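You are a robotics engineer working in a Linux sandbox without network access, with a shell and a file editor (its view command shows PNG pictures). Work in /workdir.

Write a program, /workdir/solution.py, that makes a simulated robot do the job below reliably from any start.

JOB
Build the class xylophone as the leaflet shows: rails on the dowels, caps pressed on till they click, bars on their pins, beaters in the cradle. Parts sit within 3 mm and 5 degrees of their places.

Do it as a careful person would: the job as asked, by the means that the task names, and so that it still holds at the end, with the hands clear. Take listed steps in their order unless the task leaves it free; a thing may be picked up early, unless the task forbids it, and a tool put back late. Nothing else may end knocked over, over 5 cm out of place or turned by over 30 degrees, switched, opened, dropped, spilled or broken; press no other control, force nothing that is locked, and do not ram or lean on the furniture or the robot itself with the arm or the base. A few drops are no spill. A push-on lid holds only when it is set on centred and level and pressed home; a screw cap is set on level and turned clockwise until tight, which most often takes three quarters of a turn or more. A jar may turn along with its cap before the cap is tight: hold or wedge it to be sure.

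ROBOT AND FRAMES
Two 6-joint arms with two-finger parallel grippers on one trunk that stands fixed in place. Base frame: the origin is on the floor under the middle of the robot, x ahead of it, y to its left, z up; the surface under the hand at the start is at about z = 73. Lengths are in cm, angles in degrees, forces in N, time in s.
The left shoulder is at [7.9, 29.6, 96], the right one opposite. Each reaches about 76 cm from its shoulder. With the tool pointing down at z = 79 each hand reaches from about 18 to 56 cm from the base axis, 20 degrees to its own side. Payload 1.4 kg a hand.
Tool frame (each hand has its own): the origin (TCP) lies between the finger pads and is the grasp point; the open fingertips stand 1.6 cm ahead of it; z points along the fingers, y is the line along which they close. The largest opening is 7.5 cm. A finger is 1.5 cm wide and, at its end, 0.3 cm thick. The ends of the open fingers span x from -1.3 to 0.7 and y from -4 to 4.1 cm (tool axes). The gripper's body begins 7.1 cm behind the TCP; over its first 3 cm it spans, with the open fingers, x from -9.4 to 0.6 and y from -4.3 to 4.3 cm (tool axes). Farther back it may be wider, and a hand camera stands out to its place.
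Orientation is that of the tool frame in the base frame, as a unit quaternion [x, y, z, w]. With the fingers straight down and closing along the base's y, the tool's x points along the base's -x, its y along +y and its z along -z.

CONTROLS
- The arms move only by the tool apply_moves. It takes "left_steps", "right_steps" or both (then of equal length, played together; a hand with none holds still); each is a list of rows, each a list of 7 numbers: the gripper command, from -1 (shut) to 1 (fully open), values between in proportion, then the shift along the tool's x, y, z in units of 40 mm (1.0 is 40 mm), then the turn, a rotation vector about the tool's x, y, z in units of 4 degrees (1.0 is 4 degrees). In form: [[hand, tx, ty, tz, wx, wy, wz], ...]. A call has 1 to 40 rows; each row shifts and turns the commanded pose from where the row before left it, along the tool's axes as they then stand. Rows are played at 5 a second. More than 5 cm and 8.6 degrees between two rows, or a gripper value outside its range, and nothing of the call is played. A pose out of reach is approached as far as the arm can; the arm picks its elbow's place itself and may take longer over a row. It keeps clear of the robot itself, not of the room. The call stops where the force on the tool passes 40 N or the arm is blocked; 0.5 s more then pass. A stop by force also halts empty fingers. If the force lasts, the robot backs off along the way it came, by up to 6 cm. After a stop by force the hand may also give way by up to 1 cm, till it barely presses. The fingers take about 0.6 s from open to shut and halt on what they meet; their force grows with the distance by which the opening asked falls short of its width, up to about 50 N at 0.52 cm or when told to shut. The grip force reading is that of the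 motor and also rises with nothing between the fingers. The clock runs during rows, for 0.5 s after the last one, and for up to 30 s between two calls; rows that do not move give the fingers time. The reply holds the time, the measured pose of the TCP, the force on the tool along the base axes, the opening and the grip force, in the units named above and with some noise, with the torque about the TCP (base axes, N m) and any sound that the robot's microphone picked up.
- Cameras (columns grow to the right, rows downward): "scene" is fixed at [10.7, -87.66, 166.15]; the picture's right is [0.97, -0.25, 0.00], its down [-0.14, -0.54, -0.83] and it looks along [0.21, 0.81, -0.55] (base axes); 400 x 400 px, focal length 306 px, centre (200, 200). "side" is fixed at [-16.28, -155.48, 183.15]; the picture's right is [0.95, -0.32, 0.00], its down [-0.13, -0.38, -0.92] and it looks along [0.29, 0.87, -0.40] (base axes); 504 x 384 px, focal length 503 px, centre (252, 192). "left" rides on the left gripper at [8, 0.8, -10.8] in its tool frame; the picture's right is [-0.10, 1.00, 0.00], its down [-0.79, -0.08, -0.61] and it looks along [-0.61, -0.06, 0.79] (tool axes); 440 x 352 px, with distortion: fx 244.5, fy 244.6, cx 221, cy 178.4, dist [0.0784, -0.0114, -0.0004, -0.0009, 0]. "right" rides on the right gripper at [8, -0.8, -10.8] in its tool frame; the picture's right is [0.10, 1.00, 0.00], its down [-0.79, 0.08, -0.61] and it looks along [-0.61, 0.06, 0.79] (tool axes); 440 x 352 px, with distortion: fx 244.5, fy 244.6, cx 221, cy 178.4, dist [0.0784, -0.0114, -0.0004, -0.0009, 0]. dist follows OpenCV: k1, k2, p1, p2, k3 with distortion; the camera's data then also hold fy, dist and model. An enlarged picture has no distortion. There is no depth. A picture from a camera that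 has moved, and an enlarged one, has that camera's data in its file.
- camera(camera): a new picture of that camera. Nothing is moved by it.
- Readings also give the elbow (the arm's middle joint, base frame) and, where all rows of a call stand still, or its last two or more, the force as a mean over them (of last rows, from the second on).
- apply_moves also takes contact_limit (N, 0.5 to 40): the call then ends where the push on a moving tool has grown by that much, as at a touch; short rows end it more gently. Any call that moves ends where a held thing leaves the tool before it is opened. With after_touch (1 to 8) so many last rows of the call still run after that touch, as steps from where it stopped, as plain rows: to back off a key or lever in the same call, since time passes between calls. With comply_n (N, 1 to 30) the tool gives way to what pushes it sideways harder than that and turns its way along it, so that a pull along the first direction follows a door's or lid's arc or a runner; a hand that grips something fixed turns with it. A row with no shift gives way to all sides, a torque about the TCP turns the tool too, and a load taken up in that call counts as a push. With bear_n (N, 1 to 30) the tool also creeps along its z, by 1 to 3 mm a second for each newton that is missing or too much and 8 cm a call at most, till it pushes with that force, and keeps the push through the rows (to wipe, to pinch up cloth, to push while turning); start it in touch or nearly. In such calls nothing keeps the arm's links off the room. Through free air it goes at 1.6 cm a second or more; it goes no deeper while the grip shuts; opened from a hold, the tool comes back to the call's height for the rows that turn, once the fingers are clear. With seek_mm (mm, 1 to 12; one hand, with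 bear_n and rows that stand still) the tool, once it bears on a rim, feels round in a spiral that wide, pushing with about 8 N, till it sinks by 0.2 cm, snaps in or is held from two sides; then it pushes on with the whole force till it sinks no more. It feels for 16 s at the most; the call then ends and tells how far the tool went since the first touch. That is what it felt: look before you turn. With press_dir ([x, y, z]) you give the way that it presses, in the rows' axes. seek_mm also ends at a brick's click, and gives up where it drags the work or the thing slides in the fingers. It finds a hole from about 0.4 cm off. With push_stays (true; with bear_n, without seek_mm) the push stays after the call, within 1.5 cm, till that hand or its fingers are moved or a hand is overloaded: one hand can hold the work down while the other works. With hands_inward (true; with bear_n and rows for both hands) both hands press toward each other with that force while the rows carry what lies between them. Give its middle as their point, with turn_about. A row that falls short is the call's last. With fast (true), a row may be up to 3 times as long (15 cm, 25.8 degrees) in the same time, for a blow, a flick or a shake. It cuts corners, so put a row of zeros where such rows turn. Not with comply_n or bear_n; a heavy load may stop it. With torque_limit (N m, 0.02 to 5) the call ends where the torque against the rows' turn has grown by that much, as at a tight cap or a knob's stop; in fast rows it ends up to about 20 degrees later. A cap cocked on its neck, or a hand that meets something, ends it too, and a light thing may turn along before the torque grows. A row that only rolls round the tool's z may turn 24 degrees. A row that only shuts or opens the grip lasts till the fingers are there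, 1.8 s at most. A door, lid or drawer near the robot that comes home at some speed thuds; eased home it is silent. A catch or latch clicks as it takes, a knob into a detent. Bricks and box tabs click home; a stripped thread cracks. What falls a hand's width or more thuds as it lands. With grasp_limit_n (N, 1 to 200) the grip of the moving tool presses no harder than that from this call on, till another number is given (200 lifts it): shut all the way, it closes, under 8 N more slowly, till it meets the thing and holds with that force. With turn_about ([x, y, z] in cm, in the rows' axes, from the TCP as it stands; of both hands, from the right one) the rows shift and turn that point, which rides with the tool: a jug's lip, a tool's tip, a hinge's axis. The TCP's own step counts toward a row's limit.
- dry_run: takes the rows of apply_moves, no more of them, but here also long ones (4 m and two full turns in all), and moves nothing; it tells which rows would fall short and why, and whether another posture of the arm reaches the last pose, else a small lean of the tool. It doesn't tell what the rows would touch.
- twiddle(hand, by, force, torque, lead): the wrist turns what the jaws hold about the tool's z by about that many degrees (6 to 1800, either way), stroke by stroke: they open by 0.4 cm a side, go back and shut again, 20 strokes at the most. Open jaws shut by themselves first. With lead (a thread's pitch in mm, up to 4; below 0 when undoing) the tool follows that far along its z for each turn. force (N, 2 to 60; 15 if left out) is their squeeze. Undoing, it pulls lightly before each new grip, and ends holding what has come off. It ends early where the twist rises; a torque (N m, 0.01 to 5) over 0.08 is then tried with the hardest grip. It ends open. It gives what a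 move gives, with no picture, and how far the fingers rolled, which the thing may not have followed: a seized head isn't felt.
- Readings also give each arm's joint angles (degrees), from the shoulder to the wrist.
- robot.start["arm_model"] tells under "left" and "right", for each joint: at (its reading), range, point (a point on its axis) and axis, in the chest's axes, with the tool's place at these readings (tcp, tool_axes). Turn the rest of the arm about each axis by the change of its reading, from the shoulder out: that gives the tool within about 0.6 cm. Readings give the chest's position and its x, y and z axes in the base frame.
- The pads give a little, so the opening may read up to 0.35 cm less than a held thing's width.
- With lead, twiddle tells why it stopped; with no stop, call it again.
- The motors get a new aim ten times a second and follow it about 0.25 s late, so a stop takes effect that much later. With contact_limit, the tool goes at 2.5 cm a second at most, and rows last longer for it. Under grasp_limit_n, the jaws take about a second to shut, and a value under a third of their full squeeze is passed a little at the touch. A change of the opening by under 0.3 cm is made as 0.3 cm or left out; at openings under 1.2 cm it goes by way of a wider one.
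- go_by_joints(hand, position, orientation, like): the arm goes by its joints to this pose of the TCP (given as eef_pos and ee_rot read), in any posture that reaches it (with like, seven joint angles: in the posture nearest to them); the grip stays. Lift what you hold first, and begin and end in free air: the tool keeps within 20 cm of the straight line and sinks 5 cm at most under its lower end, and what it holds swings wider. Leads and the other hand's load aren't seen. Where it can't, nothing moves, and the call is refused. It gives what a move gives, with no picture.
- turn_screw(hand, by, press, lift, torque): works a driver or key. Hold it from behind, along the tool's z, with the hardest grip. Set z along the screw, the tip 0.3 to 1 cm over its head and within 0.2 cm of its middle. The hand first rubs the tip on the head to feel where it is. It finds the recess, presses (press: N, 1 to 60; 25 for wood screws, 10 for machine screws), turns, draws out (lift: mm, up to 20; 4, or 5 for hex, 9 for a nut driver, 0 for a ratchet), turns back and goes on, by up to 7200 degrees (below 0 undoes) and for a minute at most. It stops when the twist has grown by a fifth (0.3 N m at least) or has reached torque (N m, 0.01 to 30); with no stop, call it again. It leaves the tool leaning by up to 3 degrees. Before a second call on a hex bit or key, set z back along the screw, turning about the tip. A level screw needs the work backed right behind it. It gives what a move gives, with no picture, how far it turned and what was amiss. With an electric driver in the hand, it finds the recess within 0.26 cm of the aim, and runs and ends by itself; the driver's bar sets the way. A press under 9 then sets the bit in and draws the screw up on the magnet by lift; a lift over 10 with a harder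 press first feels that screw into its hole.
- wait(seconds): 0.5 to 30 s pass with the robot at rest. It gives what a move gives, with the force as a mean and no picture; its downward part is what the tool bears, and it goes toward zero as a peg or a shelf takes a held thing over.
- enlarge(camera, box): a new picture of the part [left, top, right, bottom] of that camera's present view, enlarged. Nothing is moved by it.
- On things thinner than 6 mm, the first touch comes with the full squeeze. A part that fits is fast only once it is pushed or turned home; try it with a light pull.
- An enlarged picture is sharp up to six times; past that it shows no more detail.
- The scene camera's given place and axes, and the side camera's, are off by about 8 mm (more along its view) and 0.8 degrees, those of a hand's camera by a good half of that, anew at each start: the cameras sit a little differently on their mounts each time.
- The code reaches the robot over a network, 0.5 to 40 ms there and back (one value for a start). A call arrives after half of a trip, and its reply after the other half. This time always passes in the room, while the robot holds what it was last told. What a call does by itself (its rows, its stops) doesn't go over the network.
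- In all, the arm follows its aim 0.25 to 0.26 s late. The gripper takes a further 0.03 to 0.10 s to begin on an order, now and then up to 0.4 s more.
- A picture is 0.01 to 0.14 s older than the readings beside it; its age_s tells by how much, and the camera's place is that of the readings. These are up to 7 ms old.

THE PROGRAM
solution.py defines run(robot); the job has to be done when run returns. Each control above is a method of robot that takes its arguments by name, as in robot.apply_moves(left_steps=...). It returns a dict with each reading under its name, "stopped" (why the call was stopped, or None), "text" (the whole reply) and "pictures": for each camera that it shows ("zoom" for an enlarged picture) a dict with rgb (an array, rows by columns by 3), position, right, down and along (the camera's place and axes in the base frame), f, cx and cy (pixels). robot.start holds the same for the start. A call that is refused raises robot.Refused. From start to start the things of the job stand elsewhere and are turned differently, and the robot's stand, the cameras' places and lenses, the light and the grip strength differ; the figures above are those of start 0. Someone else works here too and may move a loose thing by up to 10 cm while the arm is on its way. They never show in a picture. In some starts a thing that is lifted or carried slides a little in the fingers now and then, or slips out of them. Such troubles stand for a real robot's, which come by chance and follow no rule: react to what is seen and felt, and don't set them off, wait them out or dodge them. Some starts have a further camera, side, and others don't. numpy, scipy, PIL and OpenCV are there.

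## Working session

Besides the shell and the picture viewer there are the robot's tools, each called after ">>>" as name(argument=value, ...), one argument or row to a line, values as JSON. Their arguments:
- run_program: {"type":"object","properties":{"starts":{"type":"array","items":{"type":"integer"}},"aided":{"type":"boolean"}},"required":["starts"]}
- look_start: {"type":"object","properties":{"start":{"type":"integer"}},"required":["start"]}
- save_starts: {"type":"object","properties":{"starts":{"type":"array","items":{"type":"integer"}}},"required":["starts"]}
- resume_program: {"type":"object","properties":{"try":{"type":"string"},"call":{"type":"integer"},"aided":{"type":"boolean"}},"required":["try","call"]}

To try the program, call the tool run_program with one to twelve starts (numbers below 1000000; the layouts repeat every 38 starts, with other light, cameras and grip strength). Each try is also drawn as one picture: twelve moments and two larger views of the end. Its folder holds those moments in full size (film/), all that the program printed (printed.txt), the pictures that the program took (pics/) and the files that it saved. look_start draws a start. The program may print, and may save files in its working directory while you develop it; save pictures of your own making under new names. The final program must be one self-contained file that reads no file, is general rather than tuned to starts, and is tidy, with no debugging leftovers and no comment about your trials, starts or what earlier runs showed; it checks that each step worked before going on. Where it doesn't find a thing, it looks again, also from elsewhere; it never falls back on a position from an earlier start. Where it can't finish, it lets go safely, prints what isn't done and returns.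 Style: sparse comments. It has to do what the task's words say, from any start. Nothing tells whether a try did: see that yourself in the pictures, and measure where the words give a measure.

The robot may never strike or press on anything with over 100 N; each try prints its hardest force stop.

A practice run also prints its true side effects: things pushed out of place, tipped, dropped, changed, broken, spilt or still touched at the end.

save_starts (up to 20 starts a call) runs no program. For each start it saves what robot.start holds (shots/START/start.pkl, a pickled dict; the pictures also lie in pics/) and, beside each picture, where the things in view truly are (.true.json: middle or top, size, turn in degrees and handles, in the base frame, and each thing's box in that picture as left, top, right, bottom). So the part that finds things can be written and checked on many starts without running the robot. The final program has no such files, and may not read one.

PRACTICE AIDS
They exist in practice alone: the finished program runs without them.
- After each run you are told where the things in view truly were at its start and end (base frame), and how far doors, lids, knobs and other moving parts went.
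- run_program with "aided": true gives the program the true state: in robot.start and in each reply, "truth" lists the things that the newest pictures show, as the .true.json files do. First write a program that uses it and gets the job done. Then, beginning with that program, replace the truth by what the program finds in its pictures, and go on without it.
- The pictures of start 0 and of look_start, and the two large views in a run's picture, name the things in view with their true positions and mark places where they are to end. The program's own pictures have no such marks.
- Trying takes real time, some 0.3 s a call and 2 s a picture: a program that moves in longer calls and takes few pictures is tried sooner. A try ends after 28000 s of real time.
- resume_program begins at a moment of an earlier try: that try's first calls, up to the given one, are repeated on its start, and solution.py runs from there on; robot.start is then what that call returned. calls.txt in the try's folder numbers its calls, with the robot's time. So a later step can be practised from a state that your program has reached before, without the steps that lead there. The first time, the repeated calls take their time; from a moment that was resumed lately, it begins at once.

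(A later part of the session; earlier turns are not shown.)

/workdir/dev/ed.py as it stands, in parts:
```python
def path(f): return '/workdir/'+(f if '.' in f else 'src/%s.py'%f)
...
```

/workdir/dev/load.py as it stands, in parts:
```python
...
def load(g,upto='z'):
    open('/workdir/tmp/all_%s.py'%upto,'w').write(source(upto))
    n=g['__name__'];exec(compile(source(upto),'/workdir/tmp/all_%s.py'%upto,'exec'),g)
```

>>> run_program(
  starts=[661,662,663,664,665,666,667,668,669,670,671,672],
)

```text
start 661: the program ran to its end; ended at 1214 s after 1012 calls; force stops 0; side effects: none; picture: runs/043_start661/film.png
truly, at the start (base frame, cm): pinned felt rail middle [30.3, -6.0, 75.7], turned -90.0 degrees; pinned felt rail middle [34.3, -6.0, 75.7], turned -90.0 degrees; red note bar middle [51.7, -31.6, 74.7], turned -90.0 degrees; orange note bar middle [51.7, 24.5, 74.7], turned -90.0 degrees; yellow note bar middle [51.7, -41.4, 74.7], turned -90.0 degrees; green note bar middle [54.7, 14.8, 74.7], turned -88.0 degrees; teal note bar middle [51.7, -26.7, 74.7], turned -90.0 degrees; blue note bar middle [38.8, 23.3, 74.7], turned 5.0 degrees; purple note bar middle [51.7, -36.5, 74.7], turned -90.0 degrees; pink note bar middle [58.3, 28.7, 74.7], turned -88.0 degrees; xylophone beater middle [49.9, 34.2, 76.1], turned 91.0 degrees; xylophone beater middle [49.8, -46.2, 76.1], turned 91.0 degrees; black dowel cap middle [33.6, 14.4, 75.0], turned -132.0 degrees; black dowel cap middle [41.5, 14.0, 75.0], turned 145.0 degrees; black dowel cap middle [35.7, -42.5, 75.0], turned -158.0 degrees; black dowel cap middle [41.1, -25.7, 75.0], turned -167.0 degrees
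truly, at the end (base frame, cm): pinned felt rail middle [49.1, -5.9, 79.7], turned -87.0 degrees; pinned felt rail middle [57.1, -5.9, 79.7], turned -94.0 degrees; red note bar middle [53.2, 5.4, 80.2], turned -90.0 degrees; orange note bar middle [53.2, 2.2, 80.2], turned -90.0 degrees; yellow note bar middle [53.1, -1.0, 80.2], turned -90.0 degrees; green note bar middle [53.2, -4.3, 80.2], turned 89.0 degrees; teal note bar middle [52.9, -7.4, 80.2], turned -90.0 degrees; blue note bar middle [53.1, -10.6, 80.2], turned -90.0 degrees; purple note bar middle [53.2, -13.8, 80.2], turned -90.0 degrees; pink note bar middle [53.1, -17.2, 80.2], turned 90.0 degrees; xylophone beater middle [42.8, -6.9, 76.9], turned 0.0 degrees; xylophone beater middle [39.7, -7.0, 76.9], turned 0.0 degrees; black dowel cap middle [50.1, -21.7, 80.2], turned 109.0 degrees; black dowel cap middle [48.1, 9.7, 80.2], turned 98.0 degrees; black power plug middle [64.0, -33.0, 73.6], turned 0.0 degrees; black power lead middle [66.1, -44.2, 73.3]

start 662: the program ran to its end; ended at 1069 s after 956 calls; force stops 0; side effects: none; picture: runs/043_start662/film.png
truly, at the start (base frame, cm): pinned felt rail middle [33.7, -17.3, 75.7], turned -91.0 degrees; pinned felt rail middle [39.3, -11.0, 75.7], turned -90.0 degrees; red note bar middle [56.7, -36.6, 74.7], turned -90.0 degrees; orange note bar middle [34.5, 15.7, 74.7], turned 179.0 degrees; yellow note bar middle [56.7, -46.4, 74.7], turned -90.0 degrees; green note bar middle [56.7, 9.7, 74.7], turned -90.0 degrees; teal note bar middle [56.7, -31.7, 74.7], turned -90.0 degrees; blue note bar middle [56.7, 24.4, 74.7], turned -90.0 degrees; purple note bar middle [56.7, -41.5, 74.7], turned -90.0 degrees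; pink note bar middle [54.5, 16.3, 74.7], turned 87.0 degrees; xylophone beater middle [54.9, 29.2, 76.1], turned 90.0 degrees; xylophone beater middle [54.8, -51.2, 76.1], turned 90.0 degrees; black dowel cap middle [44.6, 24.6, 75.0], turned -156.0 degrees; black dowel cap middle [45.7, 18.6, 75.0], turned 143.0 degrees; black dowel cap middle [33.7, -36.7, 75.0], turned -23.0 degrees; black dowel cap middle [41.2, -31.5, 75.0], turned -176.0 degrees
truly, at the end (base frame, cm): pinned felt rail middle [54.1, -10.9, 79.7], turned -86.0 degrees; pinned felt rail middle [62.1, -11.0, 79.7], turned -93.0 degrees; red note bar middle [58.1, 0.3, 80.2], turned -91.0 degrees; orange note bar middle [58.2, -2.8, 80.2], turned 90.0 degrees; yellow note bar middle [58.1, -6.1, 80.2], turned -91.0 degrees; green note bar middle [58.2, -9.2, 80.2], turned -90.0 degrees; teal note bar middle [58.3, -12.4, 80.2], turned -90.0 degrees; blue note bar middle [58.3, -15.6, 80.2], turned -90.0 degrees; purple note bar middle [58.2, -18.8, 80.2], turned -90.0 degrees; pink note bar middle [58.1, -22.1, 80.2], turned -90.0 degrees; xylophone beater middle [47.9, -11.9, 76.9], turned 0.0 degrees; xylophone beater middle [44.7, -12.1, 76.9], turned 0.0 degrees; black dowel cap middle [63.1, 4.6, 80.2], turned 150.0 degrees; black dowel cap middle [53.2, 4.7, 80.2], turned 88.0 degrees

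start 663: the program ran to its end; ended at 907 s after 879 calls; force stops 0; side effects: none; picture: runs/043_start663/film.png
truly, at the start (base frame, cm): pinned felt rail middle [30.3, -16.0, 75.7], turned -90.0 degrees; pinned felt rail middle [34.3, -16.0, 75.7], turned -90.0 degrees; red note bar middle [51.7, -41.6, 74.7], turned -90.0 degrees; orange note bar middle [35.7, 15.7, 74.7], turned 111.0 degrees; yellow note bar middle [51.7, -51.4, 74.7], turned -90.0 degrees; green note bar middle [51.7, 4.7, 74.7], turned -90.0 degrees; teal note bar middle [51.7, -36.7, 74.7], turned -90.0 degrees; blue note bar middle [57.4, 18.9, 74.7], turned -91.0 degrees; purple note bar middle [51.7, -46.5, 74.7], turned -90.0 degrees; pink note bar middle [51.7, 9.6, 74.7], turned -90.0 degrees; xylophone beater middle [49.9, 24.2, 76.1], turned 91.0 degrees; xylophone beater middle [49.8, -56.2, 76.1], turned 91.0 degrees; black dowel cap middle [26.5, -32.9, 73.8], turned -82.0 degrees; black dowel cap middle [34.9, -41.8, 75.0], turned -91.0 degrees
truly, at the end (base frame, cm): pinned felt rail middle [49.1, -15.9, 79.7], turned -86.0 degrees; pinned felt rail middle [57.1, -15.9, 79.7], turned -94.0 degrees; red note bar middle [53.3, -4.6, 80.2], turned -90.0 degrees; orange note bar middle [53.3, -7.8, 80.2], turned 90.0 degrees; yellow note bar middle [53.3, -11.1, 80.2], turned -91.0 degrees; green note bar middle [53.1, -14.2, 80.2], turned -90.0 degrees; teal note bar middle [53.2, -17.4, 80.2], turned -90.0 degrees; blue note bar middle [53.2, -20.6, 80.2], turned -90.0 degrees; purple note bar middle [53.2, -23.9, 80.2], turned -92.0 degrees; pink note bar middle [53.2, -27.2, 80.2], turned -90.0 degrees; xylophone beater middle [39.8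, -17.2, 76.9], turned 0.0 degrees; xylophone beater middle [43.0, -17.0, 76.9], turned 0.0 degrees; black dowel cap middle [56.1, -31.7, 80.2], turned 146.0 degrees; black dowel cap middle [50.1, -31.7, 80.2], turned -153.0 degrees; xylophone work board middle [44.6, -16.0, 74.8], turned -90.0 degrees; black power plug middle [64.0, -43.0, 73.6], turned 0.0 degrees

start 664: the program ran to its end; ended at 1007 s after 913 calls; force stops 0; side effects: none; picture: runs/043_start664/film.png
truly, at the start (base frame, cm): pinned felt rail middle [29.5, 3.4, 75.7], turned -85.0 degrees; pinned felt rail middle [34.3, -6.0, 75.7], turned -90.0 degrees; red note bar middle [51.7, -31.6, 74.7], turned -90.0 degrees; orange note bar middle [49.1, 24.0, 74.7], turned 94.0 degrees; yellow note bar middle [51.7, -41.4, 74.7], turned -90.0 degrees; green note bar middle [51.7, 14.7, 74.7], turned -90.0 degrees; teal note bar middle [34.4, -33.8, 74.7], turned -85.0 degrees; blue note bar middle [57.3, 29.6, 74.7], turned 83.0 degrees; purple note bar middle [59.0, -36.4, 74.7], turned 100.0 degrees; pink note bar middle [51.7, 19.6, 74.7], turned -90.0 degrees; xylophone beater middle [49.9, 34.2, 76.1], turned 91.0 degrees; xylophone beater middle [49.8, -46.2, 76.1], turned 91.0 degrees; black dowel cap middle [37.8, 24.1, 75.0], turned 122.0 degrees; black dowel cap middle [38.9, 30.6, 75.0], turned 113.0 degrees; black dowel cap middle [33.0, -27.4, 75.0], turned -56.0 degrees; black dowel cap middle [57.0, -50.1, 73.8], turned 30.0 degrees
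truly, at the end (base frame, cm): pinned felt rail middle [49.1, -5.9, 79.7], turned -86.0 degrees; pinned felt rail middle [57.1, -5.9, 79.7], turned -93.0 degrees; red note bar middle [53.1, 5.3, 80.2], turned -90.0 degrees; orange note bar middle [53.2, 2.1, 80.2], turned 90.0 degrees; yellow note bar middle [53.1, -1.1, 80.2], turned -91.0 degrees; green note bar middle [53.2, -4.2, 80.2], turned -90.0 degrees; teal note bar middle [53.1, -7.4, 80.2], turned -90.0 degrees; blue note bar middle [53.2, -10.6, 80.2], turned -90.0 degrees; purple note bar middle [53.2, -13.8, 80.2], turned 90.0 degrees; pink note bar middle [53.1, -17.2, 80.2], turned -90.0 degrees; xylophone beater middle [43.0, -7.1, 76.9], turned 1.0 degrees; xylophone beater middle [39.8, -6.8, 76.9], turned 180.0 degrees; black dowel cap middle [58.1, 9.7, 80.2], turned -173.0 degrees; black dowel cap middle [48.2, 9.7, 80.2], turned 48.0 degrees; black dowel cap middle [56.1, -21.7, 80.2], turned -106.0 degrees; black dowel cap middle [50.1, -21.7, 80.2], turned 65.0 degrees

start 665: the program ran to its end; ended at 1185 s after 1032 calls; force stops 0; side effects: none; picture: runs/043_start665/film.png
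truly, at the start (base frame, cm): pinned felt rail middle [35.3, -11.0, 75.7], turned -90.0 degrees; pinned felt rail middle [39.3, -11.0, 75.7], turned -90.0 degrees; red note bar middle [56.7, -36.6, 74.7], turned -90.0 degrees; orange note bar middle [56.7, 19.5, 74.7], turned -90.0 degrees; yellow note bar middle [56.7, -46.4, 74.7], turned -90.0 degrees; green note bar middle [56.7, 9.7, 74.7], turned -90.0 degrees; teal note bar middle [56.7, -31.7, 74.7], turned -90.0 degrees; blue note bar middle [56.7, 24.4, 74.7], turned -90.0 degrees; purple note bar middle [56.7, -41.5, 74.7], turned -90.0 degrees; pink note bar middle [56.7, 14.6, 74.7], turned -90.0 degrees; xylophone beater middle [54.9, 29.2, 76.1], turned 91.0 degrees; xylophone beater middle [54.8, -51.2, 76.1], turned 91.0 degrees; black dowel cap middle [47.7, 24.2, 75.0], turned 164.0 degrees; black dowel cap middle [37.8, 20.9, 75.0], turned -88.0 degrees; black dowel cap middle [44.4, -46.6, 75.0], turned 142.0 degrees; black dowel cap middle [67.9, -42.2, 73.8], turned 140.0 degrees
truly, at the end (base frame, cm): pinned felt rail middle [54.1, -10.9, 79.7], turned -87.0 degrees; pinned felt rail middle [62.1, -11.0, 79.7], turned -94.0 degrees; red note bar middle [58.2, 0.3, 80.2], turned -91.0 degrees; orange note bar middle [58.1, -2.8, 80.2], turned -90.0 degrees; yellow note bar middle [58.3, -6.0, 80.2], turned -90.0 degrees; green note bar middle [58.2, -9.2, 80.2], turned -90.0 degrees; teal note bar middle [58.2, -12.4, 80.2], turned -90.0 degrees; blue note bar middle [58.1, -15.6, 80.2], turned -90.0 degrees; purple note bar middle [58.3, -18.8, 80.2], turned -90.0 degrees; pink note bar middle [58.2, -22.2, 80.2], turned 90.0 degrees; xylophone beater middle [47.9, -11.8, 76.9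], turned 0.0 degrees; xylophone beater middle [44.6, -12.0, 76.9], turned 180.0 degrees; black dowel cap middle [53.2, 4.7, 80.2], turned 178.0 degrees; black dowel cap middle [63.1, 4.6, 80.2], turned -59.0 degrees; black power plug middle [68.4, -38.3, 73.6], turned 2.0 degrees

start 666: the program ran to its end; ended at 1157 s after 1048 calls; force stops 0; side effects: none; picture: runs/043_start666/film.png
truly, at the start (base frame, cm): pinned felt rail middle [25.3, -1.0, 75.7], turned -90.0 degrees; pinned felt rail middle [29.3, -1.0, 75.7], turned -90.0 degrees; red note bar middle [46.7, -26.6, 74.7], turned -90.0 degrees; orange note bar middle [26.5, 29.8, 74.7], turned 23.0 degrees; yellow note bar middle [46.7, -36.4, 74.7], turned -90.0 degrees; green note bar middle [46.7, 19.7, 74.7], turned -90.0 degrees; teal note bar middle [46.7, -21.7, 74.7], turned -90.0 degrees; blue note bar middle [46.7, 34.4, 74.7], turned -90.0 degrees; purple note bar middle [25.6, -28.7, 74.7], turned -146.0 degrees; pink note bar middle [42.5, 26.7, 74.7], turned 74.0 degrees; xylophone beater middle [44.9, 39.2, 76.1], turned 90.0 degrees; xylophone beater middle [44.8, -41.2, 76.1], turned 90.0 degrees; black dowel cap middle [33.7, 34.7, 75.0], turned -178.0 degrees; black dowel cap middle [21.9, -1.2, 73.8], turned -110.0 degrees; black dowel cap middle [32.2, -20.3, 75.0], turned -60.0 degrees; black dowel cap middle [49.5, -32.8, 75.0], turned -155.0 degrees
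truly, at the end (base frame, cm): pinned felt rail middle [44.1, -0.9, 79.7], turned -86.0 degrees; pinned felt rail middle [52.1, -0.9, 79.7], turned -93.0 degrees; red note bar middle [48.2, 10.4, 80.2], turned 90.0 degrees; orange note bar middle [48.1, 7.2, 80.2], turned 90.0 degrees; yellow note bar middle [48.1, 4.0, 80.2], turned -90.0 degrees; green note bar middle [48.1, 0.8, 80.2], turned -90.0 degrees; teal note bar middle [48.1, -2.4, 80.2], turned -90.0 degrees; blue note bar middle [48.0, -5.6, 80.2], turned -90.0 degrees; purple note bar middle [48.2, -8.8, 80.2], turned -90.0 degrees; pink note bar middle [48.3, -12.1, 80.2], turned -90.0 degrees; xylophone beater middle [38.0, -2.1, 76.9], turned 0.0 degrees; xylophone beater middle [34.6, -2.0, 76.9], turned 0.0 degrees; black dowel cap middle [53.1, 14.7, 80.2], turned 48.0 degrees; black dowel cap middle [45.1, -16.6, 80.2], turned -156.0 degrees; black power lead middle [61.1, -39.2, 73.3]; purple patch lead middle [61.1, 38.0, 73.3]

start 667: the program ran to its end; ended at 940 s after 907 calls; force stops 0; side effects: none; picture: runs/043_start667/film.png
truly, at the start (base frame, cm): pinned felt rail middle [25.3, -16.0, 75.7], turned -90.0 degrees; pinned felt rail middle [29.3, -16.0, 75.7], turned -90.0 degrees; red note bar middle [46.7, -41.6, 74.7], turned -90.0 degrees; orange note bar middle [46.7, 14.5, 74.7], turned -90.0 degrees; yellow note bar middle [50.2, -45.7, 74.7], turned 89.0 degrees; green note bar middle [46.7, 4.7, 74.7], turned -90.0 degrees; teal note bar middle [46.7, -36.7, 74.7], turned -90.0 degrees; blue note bar middle [43.8, 19.2, 74.7], turned -98.0 degrees; purple note bar middle [26.9, -46.6, 74.7], turned 41.0 degrees; pink note bar middle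 [31.2, 20.5, 74.7], turned 5.0 degrees; xylophone beater middle [44.9, 24.2, 76.1], turned 90.0 degrees; xylophone beater middle [44.8, -56.2, 76.1], turned 90.0 degrees; black dowel cap middle [26.3, 14.4, 75.0], turned -156.0 degrees; black dowel cap middle [22.1, -6.8, 73.8], turned 126.0 degrees; black dowel cap middle [39.9, -45.6, 75.0], turned 125.0 degrees; black dowel cap middle [52.6, -59.9, 73.8], turned -85.0 degrees
truly, at the end (base frame, cm): pinned felt rail middle [44.1, -15.9, 79.7], turned -86.0 degrees; pinned felt rail middle [52.1, -15.9, 79.7], turned -94.0 degrees; red note bar middle [48.2, -4.7, 80.2], turned -91.0 degrees; orange note bar middle [48.2, -7.8, 80.2], turned -90.0 degrees; yellow note bar middle [48.2, -11.1, 80.2], turned 88.0 degrees; green note bar middle [48.2, -14.2, 80.2], turned -90.0 degrees; teal note bar middle [48.2, -17.4, 80.2], turned -90.0 degrees; blue note bar middle [48.0, -20.6, 80.2], turned -90.0 degrees; purple note bar middle [48.1, -23.8, 80.2], turned 89.0 degrees; pink note bar middle [48.0, -27.2, 80.2], turned -90.0 degrees; xylophone beater middle [34.7, -16.9, 76.9], turned 0.0 degrees; xylophone beater middle [38.0, -17.1, 76.9], turned 0.0 degrees; black dowel cap middle [53.1, -0.3, 80.2], turned -83.0 degrees; black dowel cap middle [43.2, -0.3, 80.2], turned 49.0 degrees; black power plug middle [59.0, -43.0, 73.6], turned 0.0 degrees; black power lead middle [61.1, -54.2, 73.3]

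start 668: the program ran to its end; ended at 1026 s after 933 calls; force stops 0; side effects: none; picture: runs/043_start668/film.png
truly, at the start (base frame, cm): pinned felt rail middle [30.3, -6.0, 75.7], turned -90.0 degrees; pinned felt rail middle [34.3, -6.0, 75.7], turned -90.0 degrees; red note bar middle [51.7, -31.6, 74.7], turned -90.0 degrees; orange note bar middle [51.7, 24.5, 74.7], turned -90.0 degrees; yellow note bar middle [51.7, -41.4, 74.7], turned -90.0 degrees; green note bar middle [51.7, 14.7, 74.7], turned -90.0 degrees; teal note bar middle [51.7, -26.7, 74.7], turned -90.0 degrees; blue note bar middle [51.7, 29.4, 74.7], turned -90.0 degrees; purple note bar middle [51.7, -36.5, 74.7], turned -90.0 degrees; pink note bar middle [33.5, 25.5, 74.7], turned -94.0 degrees; xylophone beater middle [49.9, 34.2, 76.1], turned 91.0 degrees; xylophone beater middle [49.8, -46.2, 76.1], turned 91.0 degrees; black dowel cap middle [45.1, 18.0, 75.0], turned 92.0 degrees; black dowel cap middle [34.8, -38.1, 75.0], turned 50.0 degrees; black dowel cap middle [29.2, -26.1, 75.0], turned -71.0 degrees
truly, at the end (base frame, cm): pinned felt rail middle [49.1, -5.9, 79.7], turned -87.0 degrees; pinned felt rail middle [57.1, -5.9, 79.7], turned -94.0 degrees; red note bar middle [53.2, 5.4, 80.2], turned -90.0 degrees; orange note bar middle [53.2, 2.2, 80.2], turned -90.0 degrees; yellow note bar middle [53.2, -1.1, 80.2], turned -91.0 degrees; green note bar middle [53.1, -4.2, 80.2], turned -90.0 degrees; teal note bar middle [53.2, -7.4, 80.2], turned -90.0 degrees; blue note bar middle [53.2, -10.6, 80.2], turned 90.0 degrees; purple note bar middle [53.1, -13.8, 80.2], turned -90.0 degrees; pink note bar middle [53.2, -17.2,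 80.2], turned 90.0 degrees; xylophone beater middle [43.0, -6.9, 76.9], turned 0.0 degrees; xylophone beater middle [39.6, -7.0, 76.9], turned 0.0 degrees; black dowel cap middle [48.1, 9.7, 80.2], turned 105.0 degrees; black power lead middle [66.1, -44.2, 73.3]; black power plug middle [64.0, -33.0, 73.6], turned 0.0 degrees

start 669: the program ran to its end; ended at 1009 s after 933 calls; force stops 0; side effects: none; picture: runs/043_start669/film.png
truly, at the start (base frame, cm): pinned felt rail middle [30.3, -11.0, 75.7], turned -90.0 degrees; pinned felt rail middle [34.3, -11.0, 75.7], turned -90.0 degrees; red note bar middle [51.7, -36.6, 74.7], turned -90.0 degrees; orange note bar middle [51.7, 19.5, 74.7], turned -90.0 degrees; yellow note bar middle [51.7, -46.4, 74.7], turned -90.0 degrees; green note bar middle [51.7, 9.7, 74.7], turned -90.0 degrees; teal note bar middle [34.0, -35.7, 74.7], turned 61.0 degrees; blue note bar middle [51.7, 24.4, 74.7], turned -90.0 degrees; purple note bar middle [51.7, -41.5, 74.7], turned -90.0 degrees; pink note bar middle [51.7, 14.6, 74.7], turned -90.0 degrees; xylophone beater middle [49.9, 29.2, 76.1], turned 91.0 degrees; xylophone beater middle [49.9, -51.2, 76.1], turned 91.0 degrees; black dowel cap middle [32.9, 22.7, 75.0], turned -91.0 degrees; black dowel cap middle [29.2, 15.7, 75.0], turned -163.0 degrees; black dowel cap middle [35.1, -47.8, 75.0], turned -68.0 degrees; black dowel cap middle [38.4, -45.3, 75.0], turned 179.0 degrees
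truly, at the end (base frame, cm): pinned felt rail middle [49.1, -10.9, 79.7], turned -87.0 degrees; pinned felt rail middle [57.1, -10.9, 79.7], turned -94.0 degrees; red note bar middle [53.1, 0.3, 80.2], turned -91.0 degrees; orange note bar middle [53.1, -2.8, 80.2], turned -90.0 degrees; yellow note bar middle [53.0, -6.1, 80.2], turned -92.0 degrees; green note bar middle [53.2, -9.2, 80.2], turned -90.0 degrees; teal note bar middle [53.0, -12.4, 80.2], turned 90.0 degrees; blue note bar middle [53.0, -15.6, 80.2], turned 90.0 degrees; purple note bar middle [53.1, -18.9, 80.2], turned -90.0 degrees; pink note bar middle [53.2, -22.2, 80.2], turned 90.0 degrees; xylophone beater middle [43.0, -11.9, 76.9], turned 0.0 degrees; xylophone beater middle [39.8, -12.1, 76.9], turned 180.0 degrees; black dowel cap middle [48.2, 4.7, 80.2], turned -4.0 degrees; black dowel cap middle [58.1, 4.7, 80.2], turned 112.0 degrees; black power plug middle [64.0, -37.9, 73.6], turned 0.0 degrees; black power lead middle [66.1, -49.1, 73.3]

start 670: the program ran to its end; ended at 1140 s after 990 calls; force stops 0; side effects: none; picture: runs/043_start670/film.png
truly, at the start (base frame, cm): pinned felt rail middle [30.3, 4.0, 75.7], turned -90.0 degrees; pinned felt rail middle [26.3, -7.4, 74.5], turned 88.0 degrees; red note bar middle [51.7, -21.6, 74.7], turned -90.0 degrees; orange note bar middle [35.8, 41.0, 74.7], turned -8.0 degrees; yellow note bar middle [51.7, -31.4, 74.7], turned -90.0 degrees; green note bar middle [51.7, 24.7, 74.7], turned -90.0 degrees; teal note bar middle [51.7, -16.7, 74.7], turned -90.0 degrees; blue note bar middle [51.7, 39.4, 74.7], turned -90.0 degrees; purple note bar middle [51.7, -26.5, 74.7], turned -90.0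 degrees; pink note bar middle [58.5, 29.3, 74.7], turned -88.0 degrees; xylophone beater middle [49.9, 44.2, 76.1], turned 91.0 degrees; xylophone beater middle [49.8, -36.2, 76.1], turned 91.0 degrees; black dowel cap middle [42.7, 35.5, 75.0], turned -161.0 degrees; black dowel cap middle [47.0, 31.1, 75.0], turned 7.0 degrees; black dowel cap middle [35.2, -28.5, 75.0], turned -91.0 degrees; black dowel cap middle [33.9, -17.9, 75.0], turned 109.0 degrees
truly, at the end (base frame, cm): pinned felt rail middle [57.0, 4.0, 79.7], turned -94.0 degrees; pinned felt rail middle [49.1, 4.1, 79.7], turned -87.0 degrees; red note bar middle [53.1, 15.4, 80.2], turned 90.0 degrees; orange note bar middle [53.2, 12.2, 80.2], turned -90.0 degrees; yellow note bar middle [53.1, 8.9, 80.2], turned 88.0 degrees; green note bar middle [53.0, 5.8, 80.2], turned -90.0 degrees; teal note bar middle [53.0, 2.6, 80.2], turned -90.0 degrees; blue note bar middle [53.2, -0.6, 80.2], turned -90.0 degrees; purple note bar middle [53.0, -3.8, 80.2], turned -90.0 degrees; pink note bar middle [52.9, -7.3, 80.2], turned 90.0 degrees; xylophone beater middle [42.9, 3.1, 76.9], turned 0.0 degrees; xylophone beater middle [39.7, 3.1, 76.9], turned 0.0 degrees; black dowel cap middle [48.2, 19.7, 80.2], turned -5.0 degrees; black dowel cap middle [58.1, 19.7, 80.2], turned -107.0 degrees; purple patch lead middle [66.1, 43.0, 73.3]; purple jack plug middle [64.0, 32.2, 73.6], turned 180.0 degrees

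start 671: the program ran to its end; ended at 1089 s after 967 calls; force stops 0; side effects: none; picture: runs/043_start671/film.png
truly, at the start (base frame, cm): pinned felt rail middle [30.3, 4.0, 75.7], turned -90.0 degrees; pinned felt rail middle [34.3, 4.0, 75.7], turned -90.0 degrees; red note bar middle [51.7, -21.6, 74.7], turned -90.0 degrees; orange note bar middle [51.7, 34.5, 74.7], turned -90.0 degrees; yellow note bar middle [51.7, -31.4, 74.7], turned -90.0 degrees; green note bar middle [51.7, 24.7, 74.7], turned -90.0 degrees; teal note bar middle [32.6, -26.2, 74.7], turned -27.0 degrees; blue note bar middle [36.5, 34.9, 74.7], turned -178.0 degrees; purple note bar middle [51.7, -26.5, 74.7], turned -90.0 degrees; pink note bar middle [51.7, 29.6, 74.7], turned -90.0 degrees; xylophone beater middle [49.9, 44.2, 76.1], turned 90.0 degrees; xylophone beater middle [49.8, -36.2, 76.1], turned 90.0 degrees; black dowel cap middle [34.1, 22.9, 75.0], turned -82.0 degrees; black dowel cap middle [26.2, 22.0, 73.8], turned 102.0 degrees; black dowel cap middle [40.7, -31.1, 75.0], turned 10.0 degrees; black dowel cap middle [41.8, -26.0, 75.0], turned 48.0 degrees
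truly, at the end (base frame, cm): pinned felt rail middle [49.1, 4.0, 79.7], turned -86.0 degrees; pinned felt rail middle [57.0, 4.0, 79.7], turned -94.0 degrees; red note bar middle [53.1, 15.3, 80.2], turned 90.0 degrees; orange note bar middle [53.0, 12.1, 80.2], turned -90.0 degrees; yellow note bar middle [53.2, 8.9, 80.2], turned 90.0 degrees; green note bar middle [53.2, 5.7, 80.2], turned -91.0 degrees; teal note bar middle [53.2, 2.4, 80.2], turned -90.0 degrees; blue note bar middle [53.2, -0.8, 80.2], turned 89.0 degrees; purple note bar middle [53.0, -3.9, 80.2], turned -92.0 degrees; pink note bar middle [53.1, -7.3, 80.2], turned -90.0 degrees; xylophone beater middle [42.9, 3.1, 76.9], turned 0.0 degrees; xylophone beater middle [39.7, 3.1, 76.9], turned 0.0 degrees; black dowel cap middle [58.1, 19.7, 80.2], turned -114.0 degrees

start 672: the program ran to its end; ended at 1003 s after 948 calls; force stops 0; side effects: none; picture: runs/043_start672/film.png
truly, at the start (base frame, cm): pinned felt rail middle [25.3, -16.0, 75.7], turned -90.0 degrees; pinned felt rail middle [29.3, -16.0, 75.7], turned -90.0 degrees; red note bar middle [46.7, -41.6, 74.7], turned -90.0 degrees; orange note bar middle [46.7, 14.5, 74.7], turned -90.0 degrees; yellow note bar middle [40.2, -51.8, 74.7], turned 91.0 degrees; green note bar middle [46.7, 4.7, 74.7], turned -90.0 degrees; teal note bar middle [25.4, -42.7, 74.7], turned 24.0 degrees; blue note bar middle [46.7, 19.4, 74.7], turned -90.0 degrees; purple note bar middle [46.7, -46.5, 74.7], turned -90.0 degrees; pink note bar middle [52.9, 9.1, 74.7], turned -85.0 degrees; xylophone beater middle [44.9, 24.2, 76.1], turned 91.0 degrees; xylophone beater middle [44.8, -56.2, 76.1], turned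 91.0 degrees; black dowel cap middle [34.5, 12.7, 75.0], turned 125.0 degrees; black dowel cap middle [21.6, -13.8, 73.8], turned 112.0 degrees; black dowel cap middle [42.3, -37.2, 75.0], turned -43.0 degrees; black dowel cap middle [36.6, -46.4, 75.0], turned -139.0 degrees
truly, at the end (base frame, cm): pinned felt rail middle [44.1, -15.9, 79.7], turned -86.0 degrees; pinned felt rail middle [52.1, -16.0, 79.7], turned -93.0 degrees; red note bar middle [48.1, -4.7, 80.2], turned -91.0 degrees; orange note bar middle [48.1, -7.8, 80.2], turned -90.0 degrees; yellow note bar middle [48.1, -11.0, 80.2], turned 90.0 degrees; green note bar middle [48.2, -14.2, 80.2], turned -90.0 degrees; teal note bar middle [48.1, -17.6, 80.2], turned 90.0 degrees; blue note bar middle [48.2, -20.6, 80.2], turned -90.0 degrees; purple note bar middle [48.1, -23.9, 80.2], turned -92.0 degrees; pink note bar middle [48.2, -27.2, 80.2], turned -90.0 degrees; xylophone beater middle [34.6, -16.9, 76.9], turned 0.0 degrees; xylophone beater middle [37.9, -17.0, 76.9], turned 0.0 degrees; black dowel cap middle [53.1, -0.4, 80.2], turned 148.0 degrees; black dowel cap middle [45.0, -31.7, 80.2], turned -78.0 degrees; black dowel cap middle [51.1, -31.7, 80.2], turned 121.0 degrees; black power plug middle [59.0, -43.0, 73.6], turned 0.0 degrees
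```

```bash
cd /workdir && cmp solution.py tmp/final_d.py && echo same; for d in runs/043_start*; do echo "$d: $(cat $d/printed.txt | tr '\n' ' ' | cut -c1-200) | clicks: $(grep -ci 'click\|snap' $d/calls.txt) thud: $(grep -ci 'thud' $d/calls.txt)"; done; ls runs/043_start661 runs/043_start661/film; head -c 1500 runs/043_start661/calls.txt
```

```text
same
runs/043_start661:  | clicks: 0 thud: 0
runs/043_start662:  | clicks: 0 thud: 0
runs/043_start663:  | clicks: 0 thud: 0
runs/043_start664:  | clicks: 0 thud: 0
runs/043_start665:  | clicks: 0 thud: 0
runs/043_start666:  | clicks: 0 thud: 0
runs/043_start667:  | clicks: 0 thud: 0
runs/043_start668:  | clicks: 0 thud: 0
runs/043_start669:  | clicks: 0 thud: 0
runs/043_start670:  | clicks: 0 thud: 0
runs/043_start671:  | clicks: 0 thud: 0
runs/043_start672:  | clicks: 0 thud: 0
runs/043_start661:
calls.txt
film
film.png
pics
printed.txt
solution.py

runs/043_start661/film:
00_0s.png
01_44s.png
02_92s.png
03_130s.png
04_181s.png
05_275s.png
06_436s.png
07_607s.png
08_795s.png
09_931s.png
10_1088s.png
11_1214s.png
1 1.0 s go_by_joints
2 1.8 s go_by_joints
3 3.3 s go_by_joints
4 4.3 s wait
5 5.8 s go_by_joints
6 6.8 s wait
7 7.6 s go_by_joints
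8 8.6 s wait
9 8.6 s enlarge
10 10.3 s go_by_joints
11 11.4 s wait
12 11.4 s enlarge
13 13.5 s apply_moves
14 14.5 s apply_moves
15 15.2 s go_by_joints
16 16.3 s wait
17 16.3 s enlarge
18 20.6 s enlarge
19 21.5 s enlarge
20 22.7 s enlarge
21 23.5 s enlarge
22 24.4 s enlarge
23 25.6 s enlarge
24 26.4 s enlarge
25 33.7 s apply_moves
26 34.5 s go_by_joints
27 35.5 s wait
28 35.5 s enlarge
29 44.2 s apply_moves
30 44.9 s go_by_joints
31 46.0 s wait
32 47.0 s wait
33 47.1 s enlarge
34 51.7 s enlarge
35 55.6 s apply_moves
36 56.3 s go_by_joints
37 57.4 s wait
38 57.4 s enlarge
39 59.1 s go_by_joints
40 60.1 s wait
41 61.2 s wait
42 61.2 s enlarge
43 63.5 s apply_moves
44 64.5 s apply_moves
45 65.2 s go_by_joints
46 66.2 s wait
47 66.3 s enlarge
48 67.0 s enlarge
49 68.1 s enlarge
50 76.1 s apply_moves
51 76.9 s go_by_joints
52 77.9 s wait
53 78.0 s enlarge
54 78.5 s enlarge
55 85.1 s apply_moves
56 85.9 s go_by_joints
57 86.9 s wait
58 87.0 s enlarge
59 88.3 s enlarge
60 92.0 s apply_moves
61 93.5 s apply_moves
62 97.8 s apply_moves
63 98.5 s go_by_joints
64 99.5 s wait
65 99.6 s enlarge
66 99.6 s enlarge
67 102.1 s apply_moves
68 102.8 s apply_moves
69 103.5 s apply_moves
70 104.3 s apply_moves
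71 105.0 s apply_moves
72 105.8 s apply_moves
73 106.8 s wait
74 106.9 s enlarge
75 106.9 s enlarge
76 109.1 s apply_moves
77 110.7 s apply_moves
78 116.7 s app
```

View /workdir/runs/043_start671/film.png

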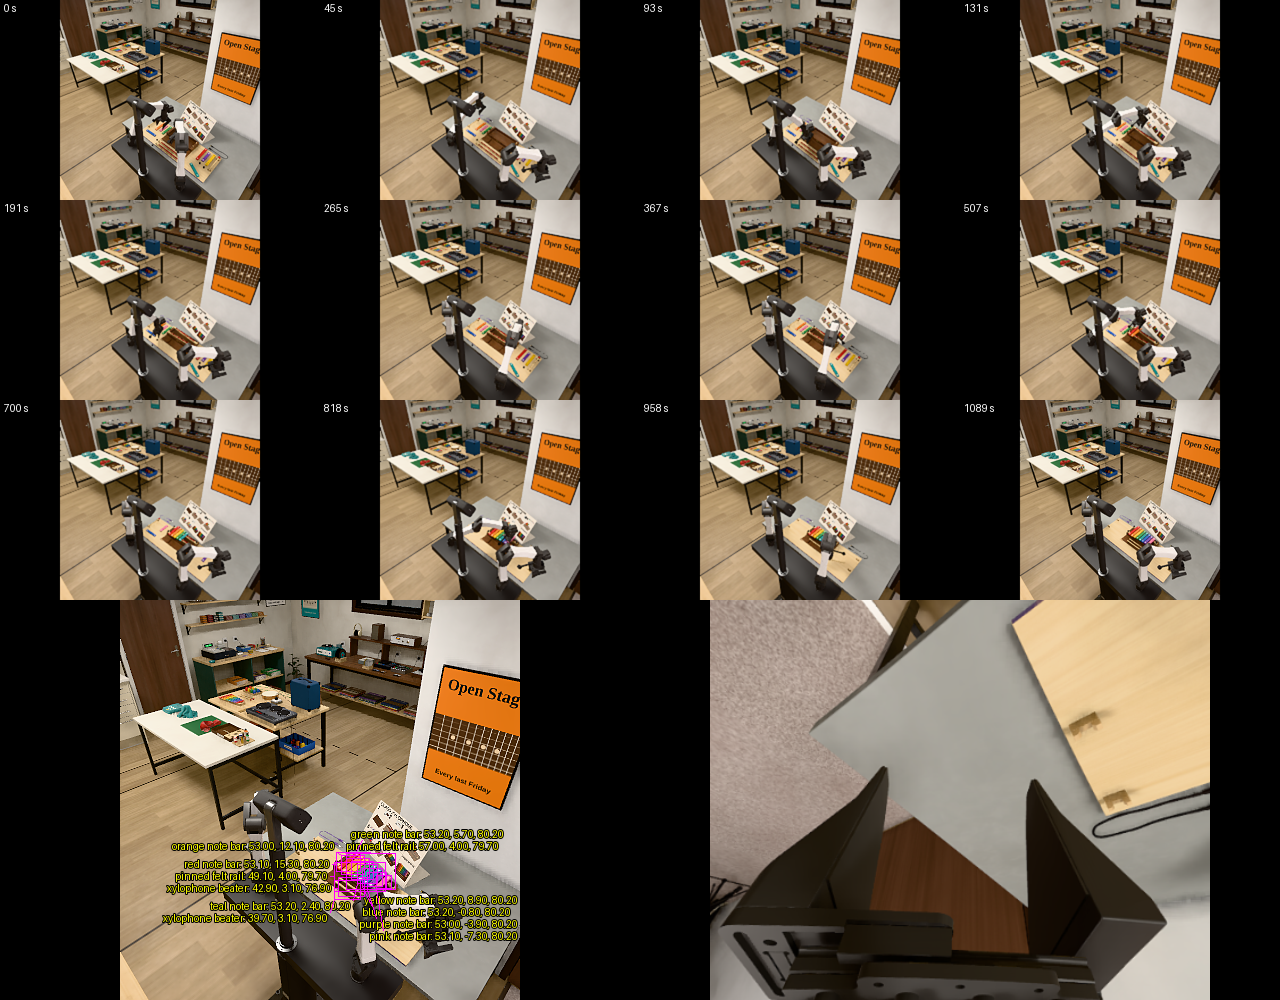

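```bash
cd /workdir && ls runs/043_start671/pics | wc -l; ls runs/043_start671/pics | tail -24; cat runs/043_start671/pics/$(ls runs/043_start671/pics | grep json | tail -1)
```

```text
516
965_zoom.json
965_zoom.png
966_zoom.json
966_zoom.png
972_zoom.json
972_zoom.png
973_zoom.json
973_zoom.png
977_zoom.json
977_zoom.png
978_zoom.json
978_zoom.png
982_zoom.json
982_zoom.png
983_zoom.json
983_zoom.png
987_zoom.json
987_zoom.png
988_zoom.json
988_zoom.png
994_zoom.json
994_zoom.png
995_zoom.json
995_zoom.png
{"position": [35.25, -3.02, 103.43], "right": [-0.3509, 0.9362, 0.0217], "down": [0.5469, 0.1861, 0.8163], "along": [0.7602, 0.2983, -0.5772], "f": 617.2, "cx": 224.5, "cy": 323.3, "age_s": 0.098}
```

```bash
cd /workdir && cat > tmp/sheet43.py <<'E'
import json, glob, sys, os, numpy as np
from PIL import Image, ImageDraw
# box middles (x of the bars, y of the rails) from the truth lines
mid = {661:(53.1,-5.9),662:(58.1,-10.9),663:(53.1,-15.9),664:(53.1,-5.9),665:(58.1,-10.9),666:(48.1,-0.9),667:(48.1,-15.9),668:(53.1,-5.9),669:(53.1,-10.9),670:(53.1,4),671:(53.1,4),672:(48.1,-15.9)}
tiles=[]
for s,(x,y) in mid.items():
    caps=np.array([(x+5,y+15.7,80.2),(x-5,y+15.7,80.2),(x+3,y-15.7,80.2),(x-3,y-15.7,80.2)])
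    fs=sorted(glob.glob(f'runs/043_start{s}/pics/*.json'),key=lambda f:int(os.path.basename(f).split('_')[0]))[-24:]
    row=[]
    for pair in (caps[:2],caps[2:]):
        best=None
        for f in fs:
            d=json.load(open(f))
            if d['f']>300: continue
            im=Image.open(f[:-4]+'png'); R=np.array([d['right'],d['down'],d['along']])
            P=(pair-d['position'])@R.T; uv=d['f']*P[:,:2]/P[:,2:]+(d['cx'],d['cy'])
            m=min(uv[:,0].min(),im.width-uv[:,0].max(),uv[:,1].min(),200-uv[:,1].max())
            if best is None or m>best[0]: best=(m,im,uv)
        m,im,uv=best; c=uv.mean(0)
        t=im.crop((int(c[0]-90),int(c[1]-80),int(c[0]+90),int(c[1]+80))).resize((270,240),Image.LANCZOS)
        ImageDraw.Draw(t).text((3,3),str(s),fill=(0,255,255)); row.append(t)
    tiles+=row
W=Image.new('RGB',(270*6,240*4))
for i,t in enumerate(tiles): W.paste(t,(270*(i%6),240*(i//6)))
W.save('tmp/sheet43.png')
E
python3 tmp/sheet43.py
```

```text
(no output)
```

View /workdir/tmp/sheet43.png

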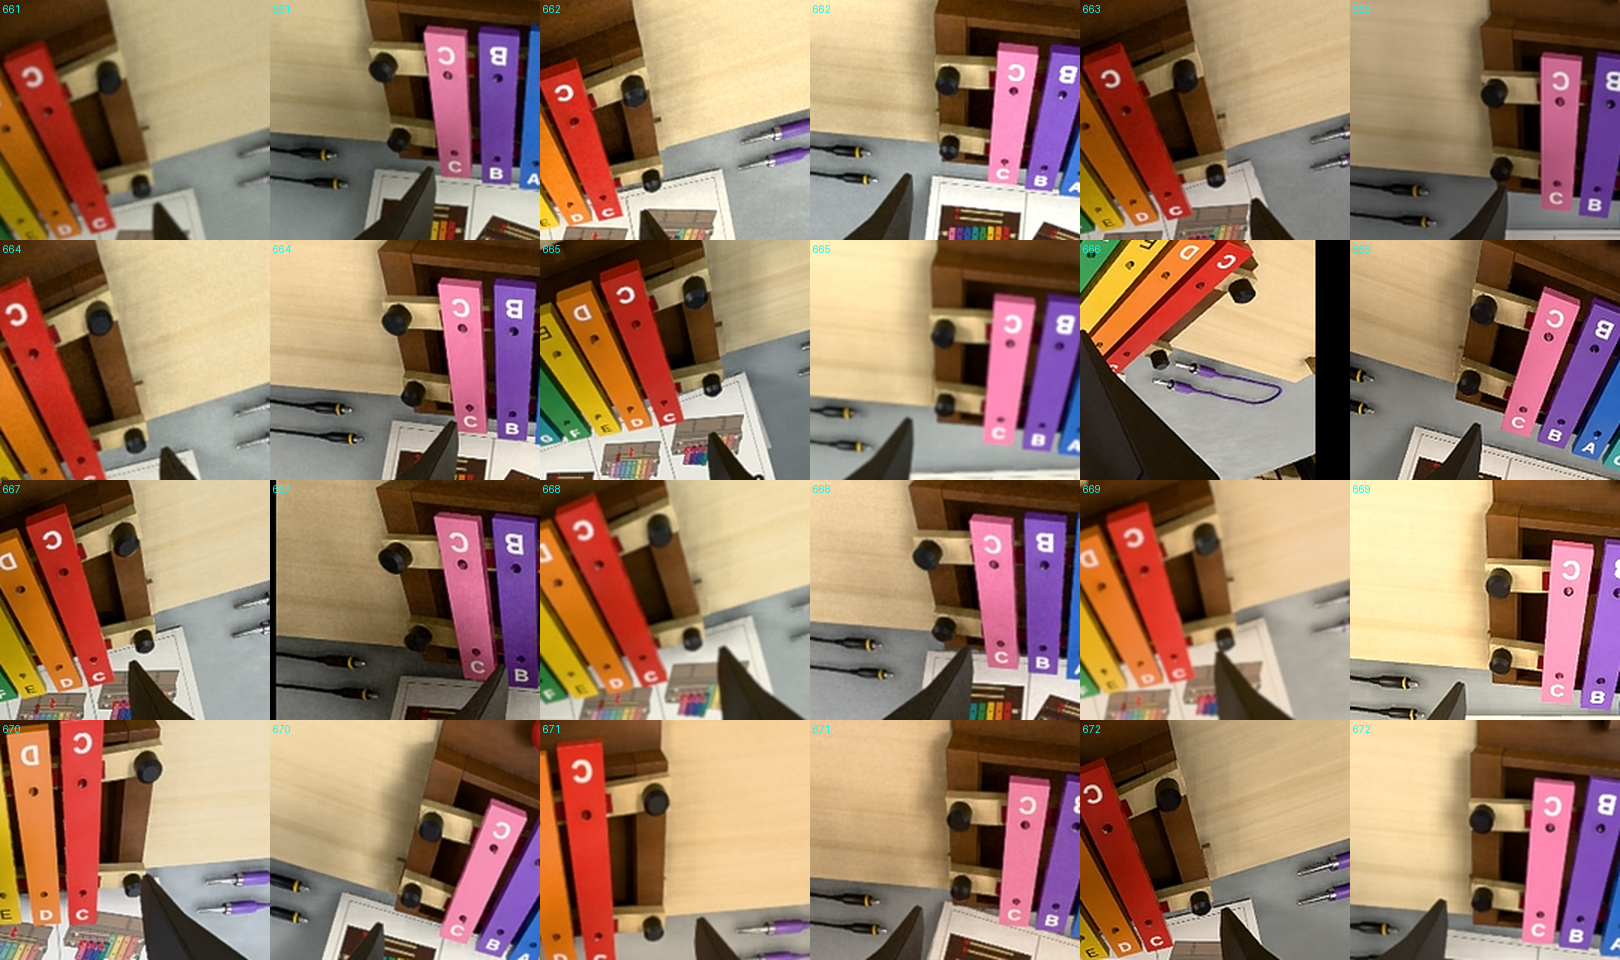

